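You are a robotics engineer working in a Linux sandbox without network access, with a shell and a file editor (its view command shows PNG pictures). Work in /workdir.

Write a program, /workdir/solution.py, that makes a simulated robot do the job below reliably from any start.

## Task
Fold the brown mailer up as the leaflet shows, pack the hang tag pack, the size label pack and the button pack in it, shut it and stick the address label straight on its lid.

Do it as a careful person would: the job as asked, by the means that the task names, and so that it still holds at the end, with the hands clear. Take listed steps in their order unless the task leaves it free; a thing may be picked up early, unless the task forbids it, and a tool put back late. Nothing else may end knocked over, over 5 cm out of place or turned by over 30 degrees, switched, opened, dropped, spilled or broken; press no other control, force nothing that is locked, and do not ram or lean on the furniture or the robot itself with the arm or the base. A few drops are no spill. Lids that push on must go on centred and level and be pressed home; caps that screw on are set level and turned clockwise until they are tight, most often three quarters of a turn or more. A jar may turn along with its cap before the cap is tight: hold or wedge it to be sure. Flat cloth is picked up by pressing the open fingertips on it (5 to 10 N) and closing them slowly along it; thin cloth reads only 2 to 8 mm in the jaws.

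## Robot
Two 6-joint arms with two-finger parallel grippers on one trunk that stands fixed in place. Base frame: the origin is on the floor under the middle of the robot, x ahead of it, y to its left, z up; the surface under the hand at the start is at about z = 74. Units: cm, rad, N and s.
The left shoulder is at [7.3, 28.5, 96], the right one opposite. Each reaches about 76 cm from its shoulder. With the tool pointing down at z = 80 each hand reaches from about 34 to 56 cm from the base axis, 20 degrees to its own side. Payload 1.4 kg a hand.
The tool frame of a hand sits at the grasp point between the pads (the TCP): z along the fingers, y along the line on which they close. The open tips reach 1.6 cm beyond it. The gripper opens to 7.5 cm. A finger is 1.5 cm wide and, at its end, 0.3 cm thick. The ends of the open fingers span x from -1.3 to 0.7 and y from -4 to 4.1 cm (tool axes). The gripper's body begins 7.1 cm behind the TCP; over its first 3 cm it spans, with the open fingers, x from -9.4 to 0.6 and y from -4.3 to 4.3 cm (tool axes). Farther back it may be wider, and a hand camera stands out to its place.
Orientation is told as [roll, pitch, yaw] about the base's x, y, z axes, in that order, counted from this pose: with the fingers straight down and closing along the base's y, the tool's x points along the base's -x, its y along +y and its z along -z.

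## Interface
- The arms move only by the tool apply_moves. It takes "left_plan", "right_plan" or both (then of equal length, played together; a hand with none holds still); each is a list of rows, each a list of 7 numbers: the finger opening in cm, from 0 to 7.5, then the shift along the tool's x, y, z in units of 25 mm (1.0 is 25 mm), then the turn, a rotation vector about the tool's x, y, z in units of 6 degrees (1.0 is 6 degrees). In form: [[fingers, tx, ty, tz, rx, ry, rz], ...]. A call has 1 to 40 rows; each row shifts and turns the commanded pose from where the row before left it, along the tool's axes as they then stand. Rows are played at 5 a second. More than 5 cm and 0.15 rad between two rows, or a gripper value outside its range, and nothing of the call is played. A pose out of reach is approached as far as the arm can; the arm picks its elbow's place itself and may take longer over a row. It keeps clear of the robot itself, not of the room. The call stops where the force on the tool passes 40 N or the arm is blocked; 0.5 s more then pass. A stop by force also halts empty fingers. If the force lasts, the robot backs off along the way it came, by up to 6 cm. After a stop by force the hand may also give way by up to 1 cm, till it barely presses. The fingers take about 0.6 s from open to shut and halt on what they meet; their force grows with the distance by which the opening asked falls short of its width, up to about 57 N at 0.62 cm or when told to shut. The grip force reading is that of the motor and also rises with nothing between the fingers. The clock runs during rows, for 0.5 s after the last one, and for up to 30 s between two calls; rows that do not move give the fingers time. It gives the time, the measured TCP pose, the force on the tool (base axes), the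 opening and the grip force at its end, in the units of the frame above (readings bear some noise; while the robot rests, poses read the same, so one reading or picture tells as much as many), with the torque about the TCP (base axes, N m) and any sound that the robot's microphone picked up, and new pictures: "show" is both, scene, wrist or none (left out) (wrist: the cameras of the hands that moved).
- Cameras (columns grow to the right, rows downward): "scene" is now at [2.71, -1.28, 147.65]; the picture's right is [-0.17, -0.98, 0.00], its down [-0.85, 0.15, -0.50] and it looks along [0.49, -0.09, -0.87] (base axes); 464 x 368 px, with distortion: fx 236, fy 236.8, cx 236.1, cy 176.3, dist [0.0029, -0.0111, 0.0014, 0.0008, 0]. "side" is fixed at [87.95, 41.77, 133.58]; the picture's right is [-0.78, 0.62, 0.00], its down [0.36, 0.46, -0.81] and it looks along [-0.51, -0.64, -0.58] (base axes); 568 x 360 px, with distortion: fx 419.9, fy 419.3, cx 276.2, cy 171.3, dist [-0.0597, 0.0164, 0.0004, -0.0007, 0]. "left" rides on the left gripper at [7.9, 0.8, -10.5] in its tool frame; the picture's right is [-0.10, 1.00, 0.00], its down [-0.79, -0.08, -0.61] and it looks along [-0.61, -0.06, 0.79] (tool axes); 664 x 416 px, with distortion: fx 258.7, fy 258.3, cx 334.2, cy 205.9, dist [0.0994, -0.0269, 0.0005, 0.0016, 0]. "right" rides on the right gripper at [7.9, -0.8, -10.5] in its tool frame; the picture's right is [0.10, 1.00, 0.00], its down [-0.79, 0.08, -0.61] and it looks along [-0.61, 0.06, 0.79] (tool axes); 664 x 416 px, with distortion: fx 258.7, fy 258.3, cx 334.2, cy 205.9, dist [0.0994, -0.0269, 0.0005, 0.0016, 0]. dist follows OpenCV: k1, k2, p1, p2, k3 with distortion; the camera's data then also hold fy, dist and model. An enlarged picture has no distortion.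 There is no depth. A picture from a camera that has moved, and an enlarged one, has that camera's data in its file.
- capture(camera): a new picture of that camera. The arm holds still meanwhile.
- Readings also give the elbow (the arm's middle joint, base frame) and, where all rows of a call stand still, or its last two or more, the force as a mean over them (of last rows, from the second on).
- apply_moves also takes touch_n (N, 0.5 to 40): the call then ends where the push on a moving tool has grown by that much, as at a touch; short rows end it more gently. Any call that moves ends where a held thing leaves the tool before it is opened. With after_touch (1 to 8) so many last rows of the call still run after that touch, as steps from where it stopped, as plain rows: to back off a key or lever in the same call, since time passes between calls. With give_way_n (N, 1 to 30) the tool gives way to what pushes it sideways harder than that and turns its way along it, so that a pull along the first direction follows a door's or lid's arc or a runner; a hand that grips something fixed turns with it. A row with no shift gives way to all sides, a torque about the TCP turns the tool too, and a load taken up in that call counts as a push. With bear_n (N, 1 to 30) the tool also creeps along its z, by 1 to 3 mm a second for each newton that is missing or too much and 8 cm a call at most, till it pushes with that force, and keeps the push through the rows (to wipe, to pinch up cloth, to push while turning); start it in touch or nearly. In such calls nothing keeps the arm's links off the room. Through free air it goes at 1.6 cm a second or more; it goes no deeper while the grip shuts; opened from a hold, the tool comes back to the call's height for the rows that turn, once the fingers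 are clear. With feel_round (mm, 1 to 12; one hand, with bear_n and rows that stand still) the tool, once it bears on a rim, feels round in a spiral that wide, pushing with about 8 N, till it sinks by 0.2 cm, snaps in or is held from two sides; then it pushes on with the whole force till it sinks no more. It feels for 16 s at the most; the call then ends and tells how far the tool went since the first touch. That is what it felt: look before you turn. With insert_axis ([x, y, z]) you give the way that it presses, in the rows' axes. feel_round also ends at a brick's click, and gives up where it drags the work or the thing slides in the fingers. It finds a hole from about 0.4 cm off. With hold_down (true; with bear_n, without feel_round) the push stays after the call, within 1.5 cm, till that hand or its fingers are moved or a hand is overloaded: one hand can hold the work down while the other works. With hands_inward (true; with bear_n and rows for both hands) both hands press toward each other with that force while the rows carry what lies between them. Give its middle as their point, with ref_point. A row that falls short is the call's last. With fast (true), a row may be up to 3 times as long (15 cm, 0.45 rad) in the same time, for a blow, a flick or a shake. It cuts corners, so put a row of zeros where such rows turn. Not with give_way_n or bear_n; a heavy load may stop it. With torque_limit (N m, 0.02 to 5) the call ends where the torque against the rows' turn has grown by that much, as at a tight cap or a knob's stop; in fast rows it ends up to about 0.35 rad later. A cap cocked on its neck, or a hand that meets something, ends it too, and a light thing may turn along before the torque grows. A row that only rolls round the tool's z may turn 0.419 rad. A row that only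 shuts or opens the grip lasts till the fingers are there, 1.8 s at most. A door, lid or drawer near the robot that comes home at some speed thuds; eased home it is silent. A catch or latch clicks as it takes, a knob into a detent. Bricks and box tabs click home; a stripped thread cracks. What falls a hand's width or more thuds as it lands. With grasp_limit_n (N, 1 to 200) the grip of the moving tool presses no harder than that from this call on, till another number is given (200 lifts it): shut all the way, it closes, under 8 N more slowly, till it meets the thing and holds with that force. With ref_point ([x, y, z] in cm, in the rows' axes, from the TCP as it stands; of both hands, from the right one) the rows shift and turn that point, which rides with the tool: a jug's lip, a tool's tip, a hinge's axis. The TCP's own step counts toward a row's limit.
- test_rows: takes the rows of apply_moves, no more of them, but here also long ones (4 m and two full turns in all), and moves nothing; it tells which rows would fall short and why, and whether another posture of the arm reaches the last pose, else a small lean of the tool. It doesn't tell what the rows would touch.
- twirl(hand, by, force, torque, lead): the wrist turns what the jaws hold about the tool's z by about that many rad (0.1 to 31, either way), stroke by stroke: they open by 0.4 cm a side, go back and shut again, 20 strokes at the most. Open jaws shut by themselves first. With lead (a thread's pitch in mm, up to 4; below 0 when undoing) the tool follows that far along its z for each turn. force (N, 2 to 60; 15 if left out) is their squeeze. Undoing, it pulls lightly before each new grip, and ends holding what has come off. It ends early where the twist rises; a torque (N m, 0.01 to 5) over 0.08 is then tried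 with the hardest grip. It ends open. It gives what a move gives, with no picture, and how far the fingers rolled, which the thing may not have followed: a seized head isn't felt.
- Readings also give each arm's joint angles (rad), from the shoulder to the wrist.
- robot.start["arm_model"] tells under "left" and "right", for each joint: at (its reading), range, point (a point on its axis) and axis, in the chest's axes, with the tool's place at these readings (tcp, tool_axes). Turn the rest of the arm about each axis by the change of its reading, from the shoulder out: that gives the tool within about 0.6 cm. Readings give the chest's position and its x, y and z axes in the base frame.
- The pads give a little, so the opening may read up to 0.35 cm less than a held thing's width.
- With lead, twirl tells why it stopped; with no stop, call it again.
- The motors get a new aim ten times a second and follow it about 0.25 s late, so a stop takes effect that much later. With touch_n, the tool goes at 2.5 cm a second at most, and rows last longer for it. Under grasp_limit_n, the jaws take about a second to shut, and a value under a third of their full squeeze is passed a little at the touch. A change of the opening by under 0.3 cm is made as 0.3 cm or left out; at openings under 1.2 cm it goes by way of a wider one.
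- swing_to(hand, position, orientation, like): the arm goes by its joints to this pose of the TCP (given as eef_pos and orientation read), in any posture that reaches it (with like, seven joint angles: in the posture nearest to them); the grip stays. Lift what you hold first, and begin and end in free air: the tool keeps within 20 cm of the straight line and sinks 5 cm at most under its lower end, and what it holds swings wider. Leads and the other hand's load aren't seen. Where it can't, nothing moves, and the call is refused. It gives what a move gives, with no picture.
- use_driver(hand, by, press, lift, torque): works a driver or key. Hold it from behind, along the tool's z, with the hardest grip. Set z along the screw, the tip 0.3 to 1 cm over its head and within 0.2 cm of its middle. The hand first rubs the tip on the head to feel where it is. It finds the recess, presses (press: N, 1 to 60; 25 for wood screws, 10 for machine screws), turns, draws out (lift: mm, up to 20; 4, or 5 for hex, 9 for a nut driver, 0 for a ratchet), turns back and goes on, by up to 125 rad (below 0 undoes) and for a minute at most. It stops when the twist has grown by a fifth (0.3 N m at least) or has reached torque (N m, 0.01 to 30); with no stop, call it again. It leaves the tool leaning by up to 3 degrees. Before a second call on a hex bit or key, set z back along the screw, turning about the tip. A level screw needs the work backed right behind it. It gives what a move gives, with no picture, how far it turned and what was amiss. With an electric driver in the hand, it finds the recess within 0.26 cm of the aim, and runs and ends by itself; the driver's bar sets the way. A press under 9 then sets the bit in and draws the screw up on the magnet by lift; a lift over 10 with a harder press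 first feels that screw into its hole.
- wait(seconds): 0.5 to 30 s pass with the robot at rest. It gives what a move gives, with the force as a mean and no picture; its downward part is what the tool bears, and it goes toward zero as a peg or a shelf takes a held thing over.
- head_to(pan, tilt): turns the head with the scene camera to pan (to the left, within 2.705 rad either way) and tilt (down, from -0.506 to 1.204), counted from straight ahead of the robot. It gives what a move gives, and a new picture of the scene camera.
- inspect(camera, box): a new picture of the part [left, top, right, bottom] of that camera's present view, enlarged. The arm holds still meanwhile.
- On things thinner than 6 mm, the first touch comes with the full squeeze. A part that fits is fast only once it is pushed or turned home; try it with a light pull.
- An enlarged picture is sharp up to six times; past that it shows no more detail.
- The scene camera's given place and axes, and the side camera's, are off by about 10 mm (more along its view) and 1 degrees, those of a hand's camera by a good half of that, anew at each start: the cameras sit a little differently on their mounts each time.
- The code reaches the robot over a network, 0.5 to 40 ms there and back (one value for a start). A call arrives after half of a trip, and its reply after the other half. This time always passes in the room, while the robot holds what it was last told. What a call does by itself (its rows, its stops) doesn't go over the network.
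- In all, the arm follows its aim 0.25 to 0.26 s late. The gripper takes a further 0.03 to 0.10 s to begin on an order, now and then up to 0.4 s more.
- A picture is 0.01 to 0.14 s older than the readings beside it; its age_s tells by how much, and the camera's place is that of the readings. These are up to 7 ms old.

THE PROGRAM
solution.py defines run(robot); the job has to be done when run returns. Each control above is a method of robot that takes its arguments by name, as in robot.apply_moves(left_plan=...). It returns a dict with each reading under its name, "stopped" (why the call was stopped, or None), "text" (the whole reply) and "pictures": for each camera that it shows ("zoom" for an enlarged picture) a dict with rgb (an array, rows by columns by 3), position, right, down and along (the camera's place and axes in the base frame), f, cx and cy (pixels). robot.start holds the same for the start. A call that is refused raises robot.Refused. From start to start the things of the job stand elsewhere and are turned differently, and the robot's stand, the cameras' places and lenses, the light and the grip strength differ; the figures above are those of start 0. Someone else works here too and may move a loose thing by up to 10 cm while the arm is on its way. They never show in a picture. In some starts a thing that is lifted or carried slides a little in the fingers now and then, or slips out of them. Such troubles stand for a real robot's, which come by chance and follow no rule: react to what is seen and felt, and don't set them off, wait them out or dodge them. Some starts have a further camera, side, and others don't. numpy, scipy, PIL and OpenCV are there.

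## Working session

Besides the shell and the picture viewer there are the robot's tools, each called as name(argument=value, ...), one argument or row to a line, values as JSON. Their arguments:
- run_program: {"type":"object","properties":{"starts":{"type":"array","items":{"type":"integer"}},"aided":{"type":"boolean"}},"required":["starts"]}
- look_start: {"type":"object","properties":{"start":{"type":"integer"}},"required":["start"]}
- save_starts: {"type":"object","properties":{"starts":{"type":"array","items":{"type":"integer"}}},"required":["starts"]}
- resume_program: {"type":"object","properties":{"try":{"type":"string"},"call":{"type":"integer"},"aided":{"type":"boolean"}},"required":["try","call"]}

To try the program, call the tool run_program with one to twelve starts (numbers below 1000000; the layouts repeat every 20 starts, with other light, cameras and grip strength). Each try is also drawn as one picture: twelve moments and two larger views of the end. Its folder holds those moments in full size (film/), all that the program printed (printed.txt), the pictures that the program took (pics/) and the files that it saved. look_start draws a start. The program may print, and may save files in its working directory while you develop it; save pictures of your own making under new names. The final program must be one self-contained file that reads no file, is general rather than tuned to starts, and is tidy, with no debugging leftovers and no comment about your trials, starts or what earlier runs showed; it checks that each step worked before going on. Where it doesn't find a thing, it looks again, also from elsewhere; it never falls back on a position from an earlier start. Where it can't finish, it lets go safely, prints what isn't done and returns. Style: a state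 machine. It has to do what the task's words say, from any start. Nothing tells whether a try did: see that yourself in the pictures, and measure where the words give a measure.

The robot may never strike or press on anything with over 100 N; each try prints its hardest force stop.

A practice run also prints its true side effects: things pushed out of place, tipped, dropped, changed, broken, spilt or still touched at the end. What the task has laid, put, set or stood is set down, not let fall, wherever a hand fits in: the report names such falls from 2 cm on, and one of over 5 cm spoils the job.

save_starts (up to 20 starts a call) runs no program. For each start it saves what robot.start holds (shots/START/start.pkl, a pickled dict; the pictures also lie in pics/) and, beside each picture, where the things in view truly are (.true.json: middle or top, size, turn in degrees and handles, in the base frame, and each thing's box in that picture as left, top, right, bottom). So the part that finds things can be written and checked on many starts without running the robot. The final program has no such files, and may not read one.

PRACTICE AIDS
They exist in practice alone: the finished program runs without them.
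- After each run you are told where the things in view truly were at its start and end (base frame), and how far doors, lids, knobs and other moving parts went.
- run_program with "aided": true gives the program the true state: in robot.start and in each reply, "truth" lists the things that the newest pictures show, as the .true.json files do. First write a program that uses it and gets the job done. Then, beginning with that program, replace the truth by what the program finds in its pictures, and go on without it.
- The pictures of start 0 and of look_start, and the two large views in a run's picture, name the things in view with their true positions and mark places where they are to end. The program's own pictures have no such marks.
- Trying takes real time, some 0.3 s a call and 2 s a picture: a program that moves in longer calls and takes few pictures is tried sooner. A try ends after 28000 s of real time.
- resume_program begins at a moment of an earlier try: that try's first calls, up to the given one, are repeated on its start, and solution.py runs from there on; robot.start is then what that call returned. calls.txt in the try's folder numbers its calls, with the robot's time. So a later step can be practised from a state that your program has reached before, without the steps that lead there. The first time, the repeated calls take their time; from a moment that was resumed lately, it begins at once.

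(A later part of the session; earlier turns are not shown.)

```bash
cd /workdir && cat p4_fold.py
```

```text
# ---------------------------------------------------------------- folding

def moment(stiffness, angle, rest=-np.inf):
    """What a crease holds against being bent to an angle (N cm): it is a spring until it yields."""
    return stiffness * np.clip(angle - rest, 0, 0.4 * angle + 9.6)


def sprung_back(angle):
    """Where a crease comes to rest after it was bent to an angle."""
    return 0.6 * (angle - 16)


def landing(stop):
    """The stops that bring a hand down slowly, since a bump counts as a high force."""
    hovering = [stop._replace(p=stop.p + up * UP, push=FREE) for up in (1.2, 0.8, 0.5, 0.25, 0)]
    return hovering + [stop._replace(push=share * stop.push) for share in (0.15, 0.35, 1)]


class Folder(Bench):
    """The hands' work on the mailer. Each step leaves in self.folds what it expects the creases to be."""

    # ---- holding and letting go

    def press_on(self, h, spot, R, force):
        self.travel(h, self.at((*spot, 5), R, 0, CORNER))
        self.move(h, landing(self.at((*spot, CARD), R, 0, CORNER, -force * UP)))

    def lift_off(self, h, up=8, out=0):
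        p, R = self.hands.goal(h)
        self.move(h, [Stop(p + shift, R) for shift in (FREE, 1.5 * UP, vec(0, SIDE[h] * out, up))])

    def pinch_wall(self, h, force=10):
        """Takes a finished side wall between the fingers and presses it on the table."""
        def astride(z, g, n=0):
            return self.at((1 - 0.7 * (z - 3), 8.5 * SIDE[h], z), ahead(35) @ down(180), g, TIP, -n * UP)

        self.travel(h, astride(10, 3.5))
        self.move(h, astride(3, 3.5))
        self.hands.rest(h, 0)
        self.holding[h] = astride(3, 0, force)
        self.move(h, self.holding[h])

    def off_hold(self):
        """The shift (x, y) and the turn that take a held box to where both hands have room at it."""
        return self.work_place() - (1, 0, 3) - vec(*self.centre[:2], self.yaw)

    def shift_hold(self, h):
        """Slides the box that a hand holds back to its place; by an ear it cannot be turned."""
        most = vec(3, 3, 12 * self.locked(h))
        stop, (*shift, turn) = self.holding[h], np.clip(self.off_hold(), -most, most)
        self.holding[h] = stop._replace(p=self.centre + (*shift, 0) + yawed(turn) @ (stop.p - self.centre), R=yawed(turn) @ stop.R)
        self.move(h, [stop._replace(push=-2 * UP)] + [self.holding[h]._replace(push=-2 * UP)] * 2 + [self.holding[h]], step=1, turn=3)
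        self.centre, self.yaw = self.centre + (*shift, 0), self.yaw + turn

    def let_go(self, h, back=9):
        hands = self.hands
        p, R = hands.pose(h)
        self.holding.pop(h, None)
        self.move(h, Stop(p, R))
        hands.rest(h, min(7.5, max(3.0, hands.width(h) + 1)), options=dict(grasp_limit_n=200))
        while back > 1 and not hands.reaches(h, Stop(p - back * R[:, 2], R)):
            back -= 1
        self.move(h, Stop(p - back * R[:, 2], R))

    def press_ridge(self, h):
        """Holds the box down with the fingertips astride the outer corner of a side wall."""
        s, R = SIDE[h], tool(h, 8, 55, 180)
        upper = vec(0, np.sign(R[2, 1]) * 0.65, 1.6)
        stops = [self.at((-1, s * (8.25 + out), WALL_TOP + up), R, 1.3, upper, n * vec(0, -0.12 * s, -1))
                 for up, out, n in ((4, 4, 0), (0.5, 2, 0), (0.4, -0.2, 0), (0, -0.2, 3), (0, 0, 16))]
        self.travel(h, stops[0])
        self.move(h, stops[1:])

    # ---- flaps that lie on the table

    def stroke(self, h, flap, choices, out, length, angle, most_lean, most_bend=168):
        """One fingertip stands on the card behind a crease. The other closes on the flap's edge and takes it up as the hand leans back.

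        choices are pairs of a point on the crease and a tool attitude, the squarest first, which a flat flap needs.
        Gives the angle at which the flap is to come to rest.
        """
        hands, out, obstacles = self.hands, vec(*out, 0), self.obstacles(but=flap)
        axis, flat = np.cross(out, UP), angle < 8
        press = -(18 if flat else 13) * UP
        reach, height = length * vec(*cos_sin(angle))

        def heel(g):
            return vec(0.6, -np.sign(R[:, 1] @ out) * g / 2, 1.6)

        def stand(lean, g, push=FREE, up=0.0, asked=None):
            return self.at(foot + up * UP, rot(axis * np.radians(lean)) @ R, asked or g, heel(g), push)

        def footing():
            return vec(*self.where(h, heel(hands.width(h)))[:2], CARD)

        def by_leaning(base, asked):
            stops = []
            for lean in np.r_[[1, 5, 9, 13] if flat else [1, 7, 13], np.linspace(13, most_lean, (most_lean - 13) // 8 + 2)[1:]]:
                c, s = cos_sin(lean)
                inward, downward = (np.interp(lean, [17, 40], x) for x in ([5, 2.5], [18, 12])) if flat else (2, 13)
                span = base * c + np.sqrt(max(1, length ** 2 - (base * s + height) ** 2))
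                stops.append(stand(lean, span, -downward * UP - inward * out, asked=asked))
            return stops, lean, angle + lean

        def by_closing(base):
            top = min(most_lean, 45, np.degrees(np.arcsin(min(1, (length - 1.5) / max(base, 0.1)))))
            peak, stops = min(most_bend, 90 + top + np.degrees(np.arcsin(min(1, base * cos_sin(top)[0] / length)))), []
            for a in np.linspace(angle, peak, int(abs(peak - angle) / 8) + 2):
                lean = np.interp(a, [angle, 130, 150, 170], [0, top, top, top - 15 * (base > length - 0.3)])
                c, s = cos_sin(a - lean)
                span = base * cos_sin(lean)[0] + length * c if c > 0 else base * cos_sin(a)[1] / s
                stops.append(stand(lean, np.clip(span + 0.25, 1.25, 7.5), press - 3 * out * (a > 90)))
            return stops, lean, peak

        leans, behind = range(min(most_lean, int(most_bend - angle) + 2), 24, -5), min(7.1 - reach, length + 0.3)
        plans = list(product(choices, leans[:-1])) if flat else [(choice, lean) for lean in leans for choice in choices]
        for needed, (choice, most_lean) in product((0.2, -1), plans):
            crease, R = vec(*choice[0], CARD), choice[1]
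            foot = crease - behind * out
            stops, lean, _ = by_leaning(behind, 7.5) if angle < 31 else by_closing(behind)
            if self.room_at(h, [stand(lean, 7.5, press), stand(-4, 7.5, press - 3 * out)] + stops[::-2], obstacles) > needed:
                break
        else:
            raise Trouble(f"there is no room to raise the {flap} flap")
        tilt, footed, squeeze = (-4.5, press - 5 * out, 10) if flat else (-3, press - 3 * out, 7)
        self.travel(h, self.eased(h, stand(-4, 7.5, up=height + 3)))
        self.move(h, landing(stand(tilt - 1, 7.5, footed)) + [stand(tilt, 7.5, footed)] * 2)
        foot = footing()
        behind = (crease - foot) @ out
        asked = behind + reach - 1.8
        if angle < 31:
            self.move(h, [stand(tilt + a, 7.1, footed, asked=asked) for a in np.linspace(0, 1.5, 6)], options=dict(grasp_limit_n=squeeze))
            foot = footing()
            if angle > 12 and hands.width(h) < asked + 0.6:
                angle = max(31, np.degrees(np.arccos(np.clip((hands.width(h) - behind) / length, 0, 1))))
        stops, lean, peak = by_leaning(hands.width(h) - reach, asked) if angle < 31 else by_closing(behind)
        self.move(h, stops + stops[-1:] * 2, turn=8.2, options=dict(grasp_limit_n=squeeze if angle < 31 else 16))
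        foot = footing()
        self.move(h, [stand(lean, g, -12 * UP) for g in np.linspace(hands.width(h), 7.5, 4)[[1, 2, 3, 3]]], options=dict(grasp_limit_n=200))
        foot = footing()
        self.move(h, [stand(lean, 7.5), stand(lean, 7.5, up=1.5), self.eased(h, stand(lean / 2, 7.5, up=length + 2.5))], turn=8.2)
        return max(angle, sprung_back(peak))

    def crease_inner_wall(self, h):
        """Bends the inner wall no farther than need be: a limp crease would not take the outer wall along in the roll."""
        s, top = SIDE[h], self.folds[h + " top"]
        choices = [((-1, 15.45 * s), ahead(forward) @ down(180)) for forward in (8, 2, 15)]
        self.folds[h + " inner"] = self.stroke(h, h + " inner", choices, (0, s), 6.3, top + self.folds[h + " inner"], 55, 76) - top

    def fold_back_ear(self, side):
        name, s = side + " back ear", SIDE[side]
        choices = [((8.3, 8.5 * s), ahead(forward) @ down(180)) for forward in (3, 7, 11, 15, 22, 30)]
        self.folds[name] = self.stroke("right", name, choices, (0, s), 5.15, self.folds[name], 50 if self.folds[name] < 31 else 40)

    def raise_front(self):
        choices = [((-5.67, v), leftward(skew) @ down(270)) for skew in (4, 12, 25) for v in (-3.5, 3.5)]
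        self.folds["front"] = self.stroke("right", "front", choices, (-1, 0), 6.18, self.folds["front"], 50)

    # ---- flaps that stand

    def set_front(self):
        """Pushes the front wall over with the back of a shut finger until its ears give, so that it stays upright."""
        def pushing(angle, load, off=(0, 0, 0)):
            Q, t = self.frame("front", {"front": angle})
            outward, normal = -Q[:, 0], Q[:, 2]
            R = ahead(np.interp(angle, [60, 75, 115], [10, 20, 38])) @ leftward(10) @ down(270)
            s = np.sign(R[:, 1] @ (normal - outward))
            flank = R @ vec(0, -s * 0.19, 0.98)
            flank = unit(flank * (1, 0, 1))
            tip = Q @ vec(-11.85, -4, 0) + t + 1.2 * (flank if flank @ normal < 0 else -outward)
            return self.at(tip + off, R, 0, vec(0, s * 0.22, 1.6), load * moment(0.374, angle) / (5 if angle > 70 else 6.18) * normal)

        start = self.folds["front"]
        self.press_on("left", (3, 6), tool("left", 20, 30, 130), 15)
        self.travel("right", pushing(start, 0, (-2, 0, 4)))
        self.move("right", [pushing(start, 0, (back, 0, 0)) for back in (-1.5, -0.7, 0)]
                  + [pushing(a, 1) for a in (72, 80, 90, 100, 110, 118, 124, 128, 131, 133) if a > start])
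        for loads in ((1.2, 1.4, 1.7, 2), (2.3, 2.6, 2.9, 3.2, 3.2, 3.2)):
            self.move("right", [pushing(133 + 3.5 * load, load) for load in loads])
        self.move("right", [pushing(*x) for x in ((138, 2), (133, 1), (120, 0.7), (100, 0.4), (80, 0), (70, 0), (70, 0, (0, 0, 5)))])
        self.folds.update({"front": 84, "left front ear": -8, "right front ear": -8})
        self.lift_off("left")

    def fold_front_ear(self, h):
        """Pinches the ear from above and turns it right round."""
        hands, s, name = self.hands, SIDE[h], h + " front ear"

        def pinching(angle, g=None, up=0.0):
            Q, t = self.frame(name, {name: angle})
            z, x = Q[:, 0], -s * Q[:, 1]
            return self.at(Q @ vec(-9.07 - up, 12.2 * s, CARD / 2) + t, np.c_[x, np.cross(z, x), z], g, CORNER)

        self.press_on(OTHER[h], (1, -13 * s), tool(OTHER[h], 10, 25, 180), 15)
        start = first = self.folds[name]
        while first < start + 45 and not hands.reaches(h, pinching(first), 0.04):
            first += 2
        R = pinching(first).R
        above, astride = (Stop(stop.p + (stop.R - R) @ CORNER, R, 4) for stop in (pinching(start, up=6), pinching(start)))
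        self.travel(h, above)
        self.move(h, [astride, pinching(first, 3), pinching(first + 3, 0)])
        hands.rest(h, 0)
        self.move(h, [pinching(a) for a in [*np.arange(first + 10, 166, 12), 166, 166, *np.linspace(166, 88, 7)]])
        hands.rest(h, 2.5, rows=1)
        self.move(h, pinching(88, 2.5, 7))
        self.folds[name] = 86
        self.lift_off(OTHER[h])

    def crease_outer_wall(self, h):
        """Pinches the raised inner wall and takes the outer wall up by it."""
        hands, s = self.hands, SIDE[h]
        start, top, rest = self.folds[h + " outer"], self.folds[h + " top"], self.folds[h + " inner"]

        def pinching(outer, inner, g=None, up=0.0, load=0):
            folds = {h + " outer": outer, h + " inner": inner - top}
            (Q, t), R = self.frame(h + " inner", folds), leftward(-s * (90 - outer - inner)) @ ahead(forward) @ down(180)
            push = load * moment(0.255, outer, start) / 6.5 * self.frame(h + " outer", folds)[0][:, 2]
            return self.at(Q @ vec(0, 19.4 * s, CARD / 2) + t - up * R[:, 2], R, g, CORNER, push)

        def approach():
            stop, R = pinching(start, top + rest), pinching(start, steep).R
            return [Stop(stop.p + (stop.R - R) @ CORNER - back * R[:, 2], R, 4) for back in (5, 0)]

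        things, rooms = cKDTree(np.vstack([self.feeder_points(), self.pack_points()])), {}
        for steep, forward in product((max(top + rest, 55 - start), max(top + rest, 63 - start)), (15, 21, 27, 33)):
            rooms[steep, forward] = min(0.4, self.room_at(h, approach() + [pinching(90, 25, load=1), pinching(46, 36, 3, 7)], things))
        steep, forward = max(rooms, key=rooms.get)
        above, astride = approach()
        self.press_on(OTHER[h], (0, -3 * s), tool(OTHER[h], 10, 32, 180), 15)
        self.travel(h, above)
        self.move(h, [astride, pinching(start, steep, 3), pinching(start, steep, 0)])
        hands.rest(h, 0)
        self.move(h, [pinching(a, np.interp(a, [40, 90], [steep, 25]), load=1) for a in [*np.arange(start + 10, 90, 10), 90, 90]])
        self.move(h, [pinching(*x) for x in ((75, 28), (60, 32), (46, 36))])
        hands.rest(h, 3, rows=1)
        self.move(h, pinching(46, 36, 3, 7))
        self.folds[h + " outer"] = 42
        self.lift_off(OTHER[h])

    def hold_back_up(self):
        """Cranks the back wall up by its ears, hand over hand; the left hand then keeps it up and the box down.

        While both hands have an ear they take the mailer farther out, where the side walls can be pressed.
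        The ear is held a little open, which keeps the left wrist out of the right one's way.
        """
        hands = self.hands

        def take_ear(h):
            name = h + " back ear"
            riding = self.frame(name, {name: 90})[0].T @ ahead(3) @ down(180)

            def pinching(angle, g=None, back=0.0, press=0.0, ear=self.folds[name]):
                Q, t = self.frame(name, {"back": angle, name: ear})
                return self.at(Q @ (vec(9.3, 10.3 * SIDE[h], CARD / 2) - back * riding[:, 2]) + t, Q @ riding, g, TIP, -press * UP)

            self.travel(h, pinching(self.folds["back"], 4, 7))
            self.move(h, pinching(self.folds["back"], 4))
            hands.rest(h, 0, rows=1)
            return pinching

        right = take_ear("right")
        self.move("right", [right(a, press=1.5) for a in np.linspace(self.folds["back"], 46, 7)])
        self.folds["back"] = 46
        left = take_ear("left")
        self.centre, self.yaw = vec(*self.work_place()[:2] - (1, 0), TABLE), 0.0
        hands.move(step=1, turn=3, left=[left(46, press=1)] * 2, right=[right(46, press=1)] * 2)
        self.move("right", right(46, 0))
        hands.rest("right", 3, rows=1)
        self.move("right", right(46, 3, 8))
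        self.travel("right", PARKED["right"])
        held = left(86, press=8, ear=78)
        tip, edge = yawed(self.yaw) @ leftward(2.5) @ yawed(-self.yaw), self.world((0, 8.83, 0.1))
        self.holding["left"] = held._replace(p=edge + tip @ (held.p - edge), R=tip @ held.R)
        self.move("left", [left(a, press=2) for a in np.linspace(46, 86, 7)] + [held, self.holding["left"]])
        self.folds["back"] = 86

    def let_back_down(self):
        """Lowers the held back wall to where it rests before letting go, since springing back it would tip the mailer over."""
        (p, R), (Q0, t0) = self.hands.pose("left"), self.frame("back", {})
        frames = [self.frame("back", {"back": a}) for a in np.linspace(self.folds["back"], 40, 8)]
        self.move("left", [self.at(Q @ Q0.T @ (self.local(p) - t0) + t, Q @ Q0.T @ yawed(-self.yaw) @ R, 0, FREE, -2 * UP) for Q, t in frames])
        self.folds["back"] = 43
        self.let_go("left")

    def roll_wall(self, h):
        """One fingertip rolls the inner wall over the ears while the other backs the outer wall; then the palm presses the tabs home.

        As the outer wall rises the fingertip keeps sliding towards the inner wall's free edge, so that its friction helps.
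        """
        hands, s, forward = self.hands, SIDE[h], ahead(46) @ down(180)
        outer0, top0 = self.folds[h + " outer"], self.folds[h + " top"]
        rest = top0 + self.folds[h + " inner"]

        def rolling(outer, top, bend, g=None, radius=4.3, off=0.0, load=1):
            top, bend = max(top, top0), max(bend, np.interp(outer, [outer0, 85], [rest, rest + 20]))
            folds = {h + " outer": outer, h + " top": top, h + " inner": bend - top}
            (Q, t), (P, c) = self.frame(h + " inner", folds), self.frame(h + " outer", folds)
            lead = Q @ vec(2.7, s * (15.81 + radius), 0) + t
            across = lead - (P @ vec(2.7, s * 11.4, -0.1) + c)
            lean = np.clip(np.degrees(np.arctan2(across[2], -s * across[1])), 2, np.interp(outer, [45, 85], [38, 54]))
            g = g or np.clip(across @ P[:, 2] / cos_sin(lean + outer - 90)[0], np.clip(np.linalg.norm(across), 1.3, 5), 7.5)
            closing = np.clip((bend - 125) / 30, 0, 1)
            push = (1 - closing) * moment(0.24, bend - top, rest - top0 - 3) / radius * Q[:, 2] + (outer > 85) * vec(0.3, -1.5 * s, -2 * closing)
            return self.at(lead - off * Q[:, 2], leftward(-s * lean) @ forward, g, vec(0.3, -s * g / 2, 1.6), load * push)

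        def raising(share, **how):
            outer, top, bend, radius = (a + share * (b - a) for a, b in ((outer0, 85), (0, 8), (rest, 68), (3.2, 4.3)))
            return rolling(outer, top, bend, min(7.5, 1.6 + 8 * share), radius, **how)

        def astride(z, g, force=0, u=2.7):
            return self.at((u, s * 8.45, z), forward, g, TIP, -force * UP)._replace(part=PALM)

        clear, hands.clicks = raising(0, off=2, load=0), 0
        self.travel(h, clear._replace(p=clear.p + yawed(self.yaw) @ vec(-3, 2 * s, 7)))
        self.move(h, [clear._replace(p=clear.p + yawed(self.yaw) @ vec(-2, 1.5 * s, 2)), clear, raising(0, load=0)])
        self.move(h, [raising(share) for share in np.linspace(0.1, 1, 10)] + [rolling(88, 10, 84, 7.5), rolling(89, 12, 100)])
        if np.linalg.norm(hands.pose(h)[0] - hands.goal(h)[0]) > 2.2:
            raise Trouble(f"the {h} wall does not go over the ears")
        self.move(h, [rolling(*x) for x in ((89, 12, 116), (89, 12, 130), (89, 18, 144), (90, 32, 157), (90, 48, 172))])
        if hands.width(h) > 3.5:
            raise Trouble(f"the {h} wall does not fold between the fingers")
        self.move(h, [astride(2.2, 1.3, 6), astride(1.9, 1.3, 12), astride(1.9, 1.3, 12)])
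        try:
            home = self.seat_tabs(h)
        except Trouble:
            home = hands.clicks >= 2
            self.move(OTHER[h], self.holding[OTHER[h]])
        self.folds.update(zip((h + " outer", h + " top", h + " inner"), (90, 85, 95) if home else (52, 36, 75)))
        self.move(h, [Stop(*hands.pose(h), 1.3, -3 * UP, PALM), astride(2.7, 1.3)], options=dict(grasp_limit_n=200))
        self.move(h, [astride(2.7, 3 if home else 7)] * 3 + [astride(11, None, u=-4.3)])

    def seat_tabs(self, h):
        """With the palm on the wall's top, the hand rolls until its inner fingertip holds the tabs over their slots.

        It then presses and rolls back little by little, which takes the friction off until they click in.
        """
        hands = self.hands

        def press(force, roll):
            p, R = hands.pose(h)
            rolled = yawed(self.yaw) @ leftward(SIDE[h] * roll) @ ahead(46) @ down(180)
            self.move(h, [Stop(p + (R - rolled) @ PALM, rolled, 1.3, -force * UP, PALM)] * 3)
            return np.linalg.norm(hands.last[h + "_contact_force"])

        for light, most, firm, least in ((4, 7.5, 27, 6), (4, 7.5, 29, 0), (8, 7.5, 30, 0), (3, 10.5, 31, 0)):
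            if hands.clicks >= 2:
                break
            for roll in (0, most / 2, most):
                press(light, roll)
            force, felt = 20, press(20, most)
            for roll in [most, *np.arange(most, least - 1, -1.5), least]:
                if hands.clicks >= 2:
                    break
                force += min(0.7 * (firm - felt), 6, firm + 1 - force)
                felt = press(force, roll)
        return hands.clicks >= 2

    # ---- the lid

    def crease_wings(self):
        """Both hands pinch the lid's wings and turn them in, one after the other."""
        c, s = cos_sin(48)

        def pinching(h, angle, g=None, back=0.0, turn=0.0):
            z, x = vec(-c, -SIDE[h] * s, 0), vec(-s, SIDE[h] * c, 0)
            Q, t = self.frame(h + " wing", {h + " wing": angle})
            R = Q @ leftward(SIDE[h] * turn) @ np.c_[x, np.cross(z, x), z]
            return self.at(Q @ (vec(19.37, SIDE[h] * 11.56, CARD / 2) - back * z) + t, R, g)

        def both(angles, *how):
            self.hands.move(**{h: [pinching(h, a, *how) for a in angles[h]] for h in SIDE})

        start, rest = {h: self.folds[h + " wing"] for h in SIDE}, sprung_back(120)
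        for h in SIDE:
            self.travel(h, pinching(h, start[h], 4, 5, 12))
        both({h: [start[h]] for h in SIDE}, 4)
        both({h: [start[h]] * 4 for h in SIDE}, 0)
        both({"left": np.linspace(start["left"], 90, 11).clip(None, 30), "right": np.linspace(start["right"], 132, 11).clip(None, 120)})
        both({"left": [30] * 6, "right": np.linspace(120, 50, 6)})
        both({"left": np.linspace(36, 132, 9).clip(None, 120), "right": [50] * 9})
        both({"left": np.linspace(120, rest, 5), "right": np.linspace(50, rest, 5)})
        both({h: [rest] * 2 for h in SIDE}, 2.5)
        both({h: [rest] for h in SIDE}, 2.5, 6)
        self.folds.update({h + " wing": rest for h in SIDE})

    def flatten_wings(self):
        """With one finger behind the lid, each hand wipes its wing round and pinches it flat, so that it stays square."""
        Q, t = self.frame("lid", {"back": 88})

        def wiping(h, angle, slack, load=1.0, out=0.0, up=0.0, radius=4.2):
            rest = self.folds[h + " wing"]
            c, s = cos_sin(rest if angle is None else angle)
            depth = radius * s - CARD / 2 * c + CARD / 2
            g = np.clip(depth + slack, 0, 7.5)
            point = Q @ vec(18.97 + up, SIDE[h] * (7.66 + radius * c + CARD / 2 * s + out), depth - max(g, 0.6) / 2) + t
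            push = load * moment(0.22, angle or 0, rest) / radius * s
            return self.at(point, tool(h, 5 + 2 * up, 55, 90), g, vec(-0.55, 0, 1.6), vec(0, -SIDE[h] * push, 0))

        def both(steps, **how):
            self.hands.move(**{h: [wiping(h, *step) for step in steps] for h in SIDE}, **how)

        for h in SIDE:
            self.travel(h, wiping(h, None, 2.5, 0, 5, 4))
        both([(None, 2.5, 0, 2.5), (None, 2.5, 0)])
        both([step for step in ((75, 2.3), (90, 2), (105, 1.8), (118, 1.5), (130, 1.1), (140, 0.7)) if step[0] > self.folds["left wing"]])
        both([(150, 0.3, 0.7), (160, 0, 0.3), (170, -2, 0)], options=dict(grasp_limit_n=15))
        both([(172, -2, 0)] * 6)
        both([(164, 0.3, 0), (152, 0.6, 0.3), (138, 0.9, 0.3), (125, 1.2, 0, 0, 0, 5), (115, 1.2, 0, 1, 0, 6.6)], options=dict(grasp_limit_n=200))
        both([(90, 1.2, 0, 3, 0, 6.2), (90, 1.2, 0, 6, 3, 6.2)])
        self.folds.update({h + " wing": 90 for h in SIDE})

    def crease_tuck(self):
        """Pinches the tuck flap from above and bends it forward."""
        hands, lid0, tuck0 = self.hands, self.folds["lid"], self.folds["tuck"]

        def pinching(lid, tuck, lean, g=0.0, off=-CARD / 2, up=0.0):
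            Q, t = self.frame("tuck", {"lid": lid, "tuck": max(tuck, tuck0)})
            R = ahead(lean) @ down(270)
            return self.at(Q @ vec(26.85 + up, 0, -off) + t, R, g, vec(0, np.sign(R[0, 1]) * g / 2, 1.6))

        top = 85
        while top > 60 and not hands.reaches("right", pinching(-15, top, top - 15), 0.06):
            top -= 3
        self.press_ridge("left")
        self.travel("right", pinching(lid0, 0, 35, 4, 2, 4))
        self.move("right", [pinching(lid0, *x) for x in ((0, 30, 4, 1.8), (8, 28, 2.5, 0.6), (16, 26, 1.2, 0.2), (25, 25))])
        hands.rest("right", 0)
        bends = (-5, 36), (-9, 47), (-13, 58), (-15, top), (-15, top), (-9, 55), (-3, 45), (0, 36)
        self.move("right", [pinching(lid, tuck, lid + tuck) for lid, tuck in bends])
        self.move("right", [pinching(0, 36, 36, 4, 1.85, up) for up in (0, 0, 3)])
        self.folds["tuck"] = 33
        self.lift_off("left", 4, 4)

    def shut_lid(self):
        """The front fingertip curls the tuck flap in and draws the lid down; the rear one lands on the lid and presses it home."""
        span, v, rear = 5.4, 1.5, np.sign(down(270)[0, 1])
        lid0, tuck0 = self.folds["lid"], self.folds["tuck"]

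        def curling(lid, tuck, clear=0.0, lean=None, load=1, off=0.0, radius=3.7):
            folds = {"back": 90, "lid": lid, "tuck": tuck}
            (Q, t), (L, e) = self.frame("tuck", folds), self.frame("lid", folds)
            front = Q @ vec(22.95 + radius, v, -off) + t
            along, _, depth = L.T @ (front - e)
            along -= np.sqrt(max(0, span ** 2 - (depth + clear) ** 2))
            (c, s), on_tuck = cos_sin(tuck), moment(0.33, tuck, tuck0) / radius
            lacking = moment(0.65, lid, lid0) - on_tuck * (radius + 11 * c)
            push = on_tuck * Q[:, 2] + (lacking / max(11 * s, 5) * Q[:, 0] if clear else lacking / (along - 11.97) * L[:, 2])
            if lean is None:
                lean = np.degrees(np.arctan2(*(L @ vec(along, v, -clear) + e - front)[[2, 0]]))
            return self.at(front, ahead(lean) @ down(270), span, vec(0, -rear * span / 2, 1.6), load * push)

        def pressing(lid, force, lean=-2, g=7.5, off=0.0):
            L, e = self.frame("lid", {"back": 90, "lid": lid})
            return self.at(L @ vec(17.4, v, -off) + e, ahead(lean) @ down(270), g, vec(0, rear * g / 2, 1.6), force * L[:, 2])

        self.press_ridge("left")
        if self.tucked():
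            self.travel("right", pressing(lid0, 0, off=4))
            self.move("right", [pressing(lid, 0) for lid in np.arange(lid0 - 12, lid0 + 8, 3).clip(None, 92)])
        else:
            self.travel("right", curling(lid0, tuck0, 1, 30, 0, 2, 6.2))
            self.move("right", [curling(lid0, tuck0, 1, 28, 0, 1.5), curling(lid0, tuck0, 1, 24, 0, 0.2)]
                      + [curling(max(lid, lid0), max(tuck, tuck0 + more), 1, lean) for lid, tuck, more, lean in ((14, 45, 8, 20), (28, 55, 14, 16))])
            curl = [(36, 65, 1, 14), (39, 78, 1.2), (41, 90, 1), (42, 100, 0.7), (43, 108, 0.3), (45, 113), (49, 114), (53, 114), (58, 114), (63, 113), (68, 111)]
            self.steer("right", [curling(*x) for x in curl] + [curling(71, 109, radius=3.2)] + [curling(73, 107, radius=2.9)] * 3)
            self.move("right", [pressing(*x) for x in ((74, 8, 12, 6.1), (75, 8, 10, 6.5), (76, 8, 7, 7), (77, 8, 3), (77, 8, 3))])
        self.move("right", [pressing(*x) for x in ((79, 8), (83, 9), (83, 9), (89, 11), (89, 11), (92, 16), (92, 16), (92, 16)) if x[0] > min(lid0, 88)])
        self.move("right", [pressing(90, 0), pressing(88, 0, off=3), pressing(88, 0, off=8)])
        self.folds.update({"lid": 91, "tuck": 88})
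        self.lift_off("left", 4, 4)

    def tucked(self):
        """Whether the end of the tuck flap is behind the front wall."""
        Q, t = self.frame("tuck", {})
        u, _, z = Q @ vec(28.45, 0, 0) + t
        return u > -6.5 and z < 5.5 or self.folds["lid"] > 80 and self.folds["tuck"] > 75

    def lid_gap(self):
        """By how many degrees the lid rises towards the front."""
        return 180 - self.folds["back"] - self.folds["lid"]

    def raise_lid(self):
        """Bends a lid that has sprung half open back up, with the back of a shut finger against its flap's edge."""
        def lifting(lid, load=1.0, off=(0, 0, 0)):
            (Q, t), R = self.frame("tuck", {"back": 90, "lid": lid}), ahead(np.interp(lid, [-20, 40], [25, 42])) @ down(270)
            return self.at(Q @ vec(28.45, 0, CARD) + t + off, R, 0, vec(0, np.sign(R[0, 1]) * 0.65, -0.6), vec(1.5 * load, 0, 0))

        start = self.folds["lid"]
        self.press_ridge("left")
        self.travel("right", lifting(start, 0, (-4, 0, 3)))
        self.move("right", [lifting(start, 0, (-1.5, 0, -0.5))] + [lifting(lid) for lid in [*np.arange(start, -24, -9), -24, -24]])
        self.move("right", [lifting(lid, 0) for lid in (-12, 0, 12, 20)] + [lifting(20, 0, (-3, 0, 4))])
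        self.folds["lid"] = 2
        self.lift_off("left", 4, 4)
```

run_program(
  starts=[181,182,183,184,185,186,187,188,190,192,195,199],
)

```text
start 181: the program ran to its end; ended at 1249 s after 829 calls; force stops 0; side effects: none; picture: runs/135_start181/film.png
truly, at the start (base frame, cm): brown mailer middle [36.6, 4.3, 74.1], turned -87.0 degrees; hang tag pack middle [54.5, -18.2, 74.8], turned 172.0 degrees; brown mailer inside top [37.0, 4.3, 74.3], turned -87.0 degrees; size label pack middle [40.6, -36.2, 74.8], turned -42.0 degrees; button pack middle [58.3, -32.1, 74.8], turned 170.0 degrees; address label middle [49.5, 27.3, 81.5], turned -107.0 degrees; brown mailer right inner wall middle [37.6, -14.6, 74.1], turned to 0.0 degrees (shut 90.0, open 0.0); brown mailer right wall top middle [37.4, -11.2, 74.1], turned to 0.0 degrees (shut 90.0, open 0.0); brown mailer right outer wall middle [37.2, -7.7, 74.1], turned to -0.0 degrees (shut 90.0, open 0.0); brown mailer right front ear middle [28.5, -7.1, 74.1], turned to -0.0 degrees (shut 90.0, open 0.0); brown mailer right back ear middle [45.8, -6.3, 74.1], turned to 0.0 degrees (shut 90.0, open 0.0); brown mailer front wall middle [27.9, 3.8, 74.1], turned to 0.0 degrees (shut 90.0, open 0.0); brown mailer left front ear middle [27.4, 14.8, 74.1], turned to -0.0 degrees (shut 90.0, open 0.0); brown mailer left outer wall middle [36.0, 16.3, 74.1], turned to -0.0 degrees (shut 90.0, open 0.0); brown mailer left wall top middle [35.9, 19.7, 74.1], turned to 0.0 degrees (shut 90.0, open 0.0); brown mailer right lid wing middle [54.6, -4.9, 74.1], turned to 0.0 degrees (shut 90.0, open 0.0)
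truly, at the end (base frame, cm): brown mailer middle [43.2, -3.3, 74.1], turned -92.0 degrees; hang tag pack middle [43.7, -3.3, 75.1], turned -93.0 degrees; brown mailer inside top [43.6, -3.3, 74.3], turned -92.0 degrees; size label pack middle [43.7, -3.2, 76.8], turned 87.0 degrees; button pack middle [43.9, -3.4, 78.5], turned -93.0 degrees; address label middle [43.4, -5.7, 80.4], turned -92.0 degrees; brown mailer right wall top middle [42.9, -11.8, 80.5], turned to 78.7 degrees (shut 90.0, open 0.0); brown mailer right front ear middle [39.7, -11.7, 77.2], turned to 89.5 degrees (shut 90.0, open 0.0); brown mailer left wall top middle [43.4, 5.2, 80.5], turned to 81.3 degrees (shut 90.0, open 0.0); brown mailer left front ear middle [40.3, 5.3, 77.2], turned to 89.5 degrees (shut 90.0, open 0.0); brown mailer right outer wall middle [42.9, -12.2, 77.3], turned to 89.7 degrees (shut 90.0, open 0.0); brown mailer right lid wing middle [43.0, -11.0, 77.9], turned to 91.3 degrees (shut 90.0, open 0.0); brown mailer right inner wall middle [42.9, -11.5, 77.5], turned to 100.5 degrees (shut 90.0, open 0.0); brown mailer left outer wall middle [43.5, 5.5, 77.3], turned to 89.6 degrees (shut 90.0, open 0.0); brown mailer left inner wall middle [43.4, 4.8, 77.5], turned to 97.9 degrees (shut 90.0, open 0.0); brown mailer left lid wing middle [43.5, 4.2, 77.9], turned to 94.7 degrees (shut 90.0, open 0.0)
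truly, parts that move: brown mailer right inner wall turns from 90 (shut) to 0 (open) degrees: 0 at the start, -0.4 to 123.8 on the way, 100.5 at the end; brown mailer right wall top turns from 90 (shut) to 0 (open) degrees: 0 at the start, -0.4 to 82.5 on the way, 78.7 at the end; brown mailer right outer wall turns from 90 (shut) to 0 (open) degrees: -0 at the start, -0.1 to 90.7 on the way, 89.7 at the end; brown mailer right front ear turns from 90 (shut) to 0 (open) degrees: -0 at the start, -26 to 107.9 on the way, 89.5 at the end; brown mailer right back ear turns from 90 (shut) to 0 (open) degrees: 0 at the start, 0 to 161.7 on the way, 89.5 at the end; brown mailer front wall turns from 90 (shut) to 0 (open) degrees: 0 at the start, 0 to 146.1 on the way, 89.3 at the end; brown mailer left front ear turns from 90 (shut) to 0 (open) degrees: -0 at the start, -26 to 90.1 on the way, 89.5 at the end; brown mailer left outer wall turns from 90 (shut) to 0 (open) degrees: -0 at the start, -0.1 to 90.4 on the way, 89.6 at the end
The mailer is shut; the label lies 0.2 cm from its place, turned by 0 degrees.

start 182: the program ran to its end; ended at 1172 s after 793 calls; force stops 1, the hardest at 40 N; side effects: none; picture: runs/135_start182/film.png
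truly, at the start (base frame, cm): brown mailer middle [25.5, -2.3, 74.1], turned -96.0 degrees; hang tag pack middle [39.0, -32.9, 74.8], turned 47.0 degrees; brown mailer inside top [25.9, -2.3, 74.3], turned -96.0 degrees; size label pack middle [52.4, -30.7, 74.8], turned -74.0 degrees; button pack middle [24.0, -33.9, 74.8], turned -62.0 degrees; address label middle [46.4, 27.2, 81.5], turned -109.0 degrees; brown mailer left outer wall middle [26.8, 9.6, 74.1], turned to -0.0 degrees (shut 90.0, open 0.0); brown mailer left wall top middle [27.2, 13.1, 74.1], turned to 0.0 degrees (shut 90.0, open 0.0); brown mailer right inner wall middle [23.6, -21.1, 74.1], turned to 0.0 degrees (shut 90.0, open 0.0); brown mailer left back ear middle [35.3, 7.7, 74.1], turned to 0.0 degrees (shut 90.0, open 0.0); brown mailer left front ear middle [18.1, 9.5, 74.1], turned to -0.0 degrees (shut 90.0, open 0.0); brown mailer left inner wall middle [27.5, 16.5, 74.1], turned to 0.0 degrees (shut 90.0, open 0.0); brown mailer right wall top middle [23.9, -17.7, 74.1], turned to 0.0 degrees (shut 90.0, open 0.0); brown mailer back wall middle [34.3, -3.2, 74.1], turned to -0.0 degrees (shut 90.0, open 0.0); brown mailer front wall middle [16.8, -1.4, 74.1], turned to 0.0 degrees (shut 90.0, open 0.0); brown mailer right outer wall middle [24.3, -14.2, 74.1], turned to -0.0 degrees (shut 90.0, open 0.0)
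truly, at the end (base frame, cm): brown mailer middle [43.0, -3.3, 74.1], turned -93.0 degrees; hang tag pack middle [43.4, -3.1, 75.1], turned 87.0 degrees; brown mailer inside top [43.4, -3.3, 74.3], turned -93.0 degrees; size label pack middle [43.5, -3.2, 76.8], turned 85.0 degrees; button pack middle [43.2, -3.3, 78.5], turned 87.0 degrees; address label middle [42.7, -5.7, 80.4], turned -93.0 degrees; brown mailer right wall top middle [42.5, -11.8, 80.5], turned to 79.7 degrees (shut 90.0, open 0.0); brown mailer right front ear middle [39.3, -11.6, 77.2], turned to 89.5 degrees (shut 90.0, open 0.0); brown mailer left wall top middle [43.5, 5.2, 80.5], turned to 80.9 degrees (shut 90.0, open 0.0); brown mailer left front ear middle [40.3, 5.4, 77.2], turned to 89.5 degrees (shut 90.0, open 0.0); brown mailer right outer wall middle [42.5, -12.1, 77.3], turned to 89.6 degrees (shut 90.0, open 0.0); brown mailer right inner wall middle [42.5, -11.4, 77.5], turned to 99.5 degrees (shut 90.0, open 0.0); brown mailer right lid wing middle [42.7, -10.8, 77.9], turned to 95.1 degrees (shut 90.0, open 0.0); brown mailer left outer wall middle [43.5, 5.6, 77.3], turned to 89.6 degrees (shut 90.0, open 0.0); brown mailer left inner wall middle [43.4, 4.9, 77.5], turned to 98.4 degrees (shut 90.0, open 0.0); brown mailer left lid wing middle [43.5, 4.2, 77.9], turned to 95.1 degrees (shut 90.0, open 0.0)
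truly, parts that move: brown mailer left outer wall turns from 90 (shut) to 0 (open) degrees: -0 at the start, -0.1 to 90.4 on the way, 89.6 at the end; brown mailer left wall top turns from 90 (shut) to 0 (open) degrees: 0 at the start, -0.7 to 82.1 on the way, 80.9 at the end; brown mailer right inner wall turns from 90 (shut) to 0 (open) degrees: 0 at the start, -0.1 to 123 on the way, 99.5 at the end; brown mailer left back ear turns from 90 (shut) to 0 (open) degrees: 0 at the start, 0 to 163.7 on the way, 89.5 at the end; brown mailer left front ear turns from 90 (shut) to 0 (open) degrees: -0 at the start, -25 to 90 on the way, 89.5 at the end; brown mailer left inner wall turns from 90 (shut) to 0 (open) degrees: 0 at the start, -0.1 to 126.4 on the way, 98.4 at the end; brown mailer right wall top turns from 90 (shut) to 0 (open) degrees: 0 at the start, -0.6 to 82.4 on the way, 79.7 at the end; brown mailer back wall turns from 90 (shut) to 0 (open) degrees: -0 at the start, -0.1 to 91.2 on the way, 91.1 at the end
While raising the front wall: stopped in row 6 (right hand): the force on the tool passed its limit at 40 N (the readings are from after the stop); the commanded pose is now the measured one
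While packing the packs: the button pack is not in the fingers
The mailer is shut; the label lies 0.5 cm from its place, turned by 0 degrees.

start 183: the program ran to its end; ended at 1171 s after 807 calls; force stops 1, the hardest at 40 N; side effects: none; picture: runs/135_start183/film.png
truly, at the start (base frame, cm): brown mailer middle [34.1, -11.2, 74.1], turned -82.0 degrees; hang tag pack middle [38.6, -40.7, 74.8], turned 157.0 degrees; brown mailer inside top [34.5, -11.2, 74.3], turned -82.0 degrees; size label pack middle [51.0, -29.2, 74.8], turned -43.0 degrees; button pack middle [22.4, -32.6, 74.8], turned -121.0 degrees; address label middle [43.8, 24.6, 81.5], turned -97.0 degrees; brown mailer left wall top middle [32.0, 4.1, 74.1], turned to 0.0 degrees (shut 90.0, open 0.0); brown mailer left outer wall middle [32.4, 0.7, 74.1], turned to -0.0 degrees (shut 90.0, open 0.0); brown mailer left front ear middle [24.0, -1.5, 74.1], turned to -0.0 degrees (shut 90.0, open 0.0); brown mailer left inner wall middle [31.5, 7.5, 74.1], turned to 0.0 degrees (shut 90.0, open 0.0); brown mailer right front ear middle [27.0, -23.3, 74.1], turned to -0.0 degrees (shut 90.0, open 0.0); brown mailer left back ear middle [41.2, 0.9, 74.1], turned to 0.0 degrees (shut 90.0, open 0.0); brown mailer right wall top middle [36.2, -26.5, 74.1], turned to 0.0 degrees (shut 90.0, open 0.0); brown mailer right inner wall middle [36.6, -29.9, 74.1], turned to 0.0 degrees (shut 90.0, open 0.0); brown mailer right outer wall middle [35.7, -23.1, 74.1], turned to -0.0 degrees (shut 90.0, open 0.0); brown mailer front wall middle [25.4, -12.4, 74.1], turned to 0.0 degrees (shut 90.0, open 0.0)
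truly, at the end (base frame, cm): brown mailer middle [41.0, -5.4, 74.1], turned -96.0 degrees; brown mailer inside top [41.4, -5.4, 74.3], turned -96.0 degrees; size label pack middle [41.6, -5.4, 76.8], turned 85.0 degrees; button pack middle [41.7, -5.3, 78.5], turned -95.0 degrees; address label middle [40.9, -7.5, 80.4], turned -96.0 degrees; brown mailer right wall top middle [40.2, -13.8, 80.5], turned to 75.4 degrees (shut 90.0, open 0.0); brown mailer right front ear middle [37.0, -13.5, 77.2], turned to 89.5 degrees (shut 90.0, open 0.0); brown mailer left wall top middle [41.9, 3.1, 80.5], turned to 81.0 degrees (shut 90.0, open 0.0); brown mailer right outer wall middle [40.1, -14.2, 77.3], turned to 89.7 degrees (shut 90.0, open 0.0); brown mailer right lid wing middle [40.4, -13.0, 77.9], turned to 92.0 degrees (shut 90.0, open 0.0); brown mailer right inner wall middle [40.2, -13.5, 77.5], turned to 103.8 degrees (shut 90.0, open 0.0); brown mailer left front ear middle [38.7, 3.4, 77.2], turned to 89.5 degrees (shut 90.0, open 0.0); brown mailer left outer wall middle [41.9, 3.4, 77.3], turned to 89.6 degrees (shut 90.0, open 0.0); brown mailer right back ear middle [43.2, -14.2, 77.1], turned to 89.5 degrees (shut 90.0, open 0.0); brown mailer left lid wing middle [41.9, 2.2, 77.9], turned to 91.5 degrees (shut 90.0, open 0.0); brown mailer left inner wall middle [41.8, 2.7, 77.5], turned to 98.2 degrees (shut 90.0, open 0.0)
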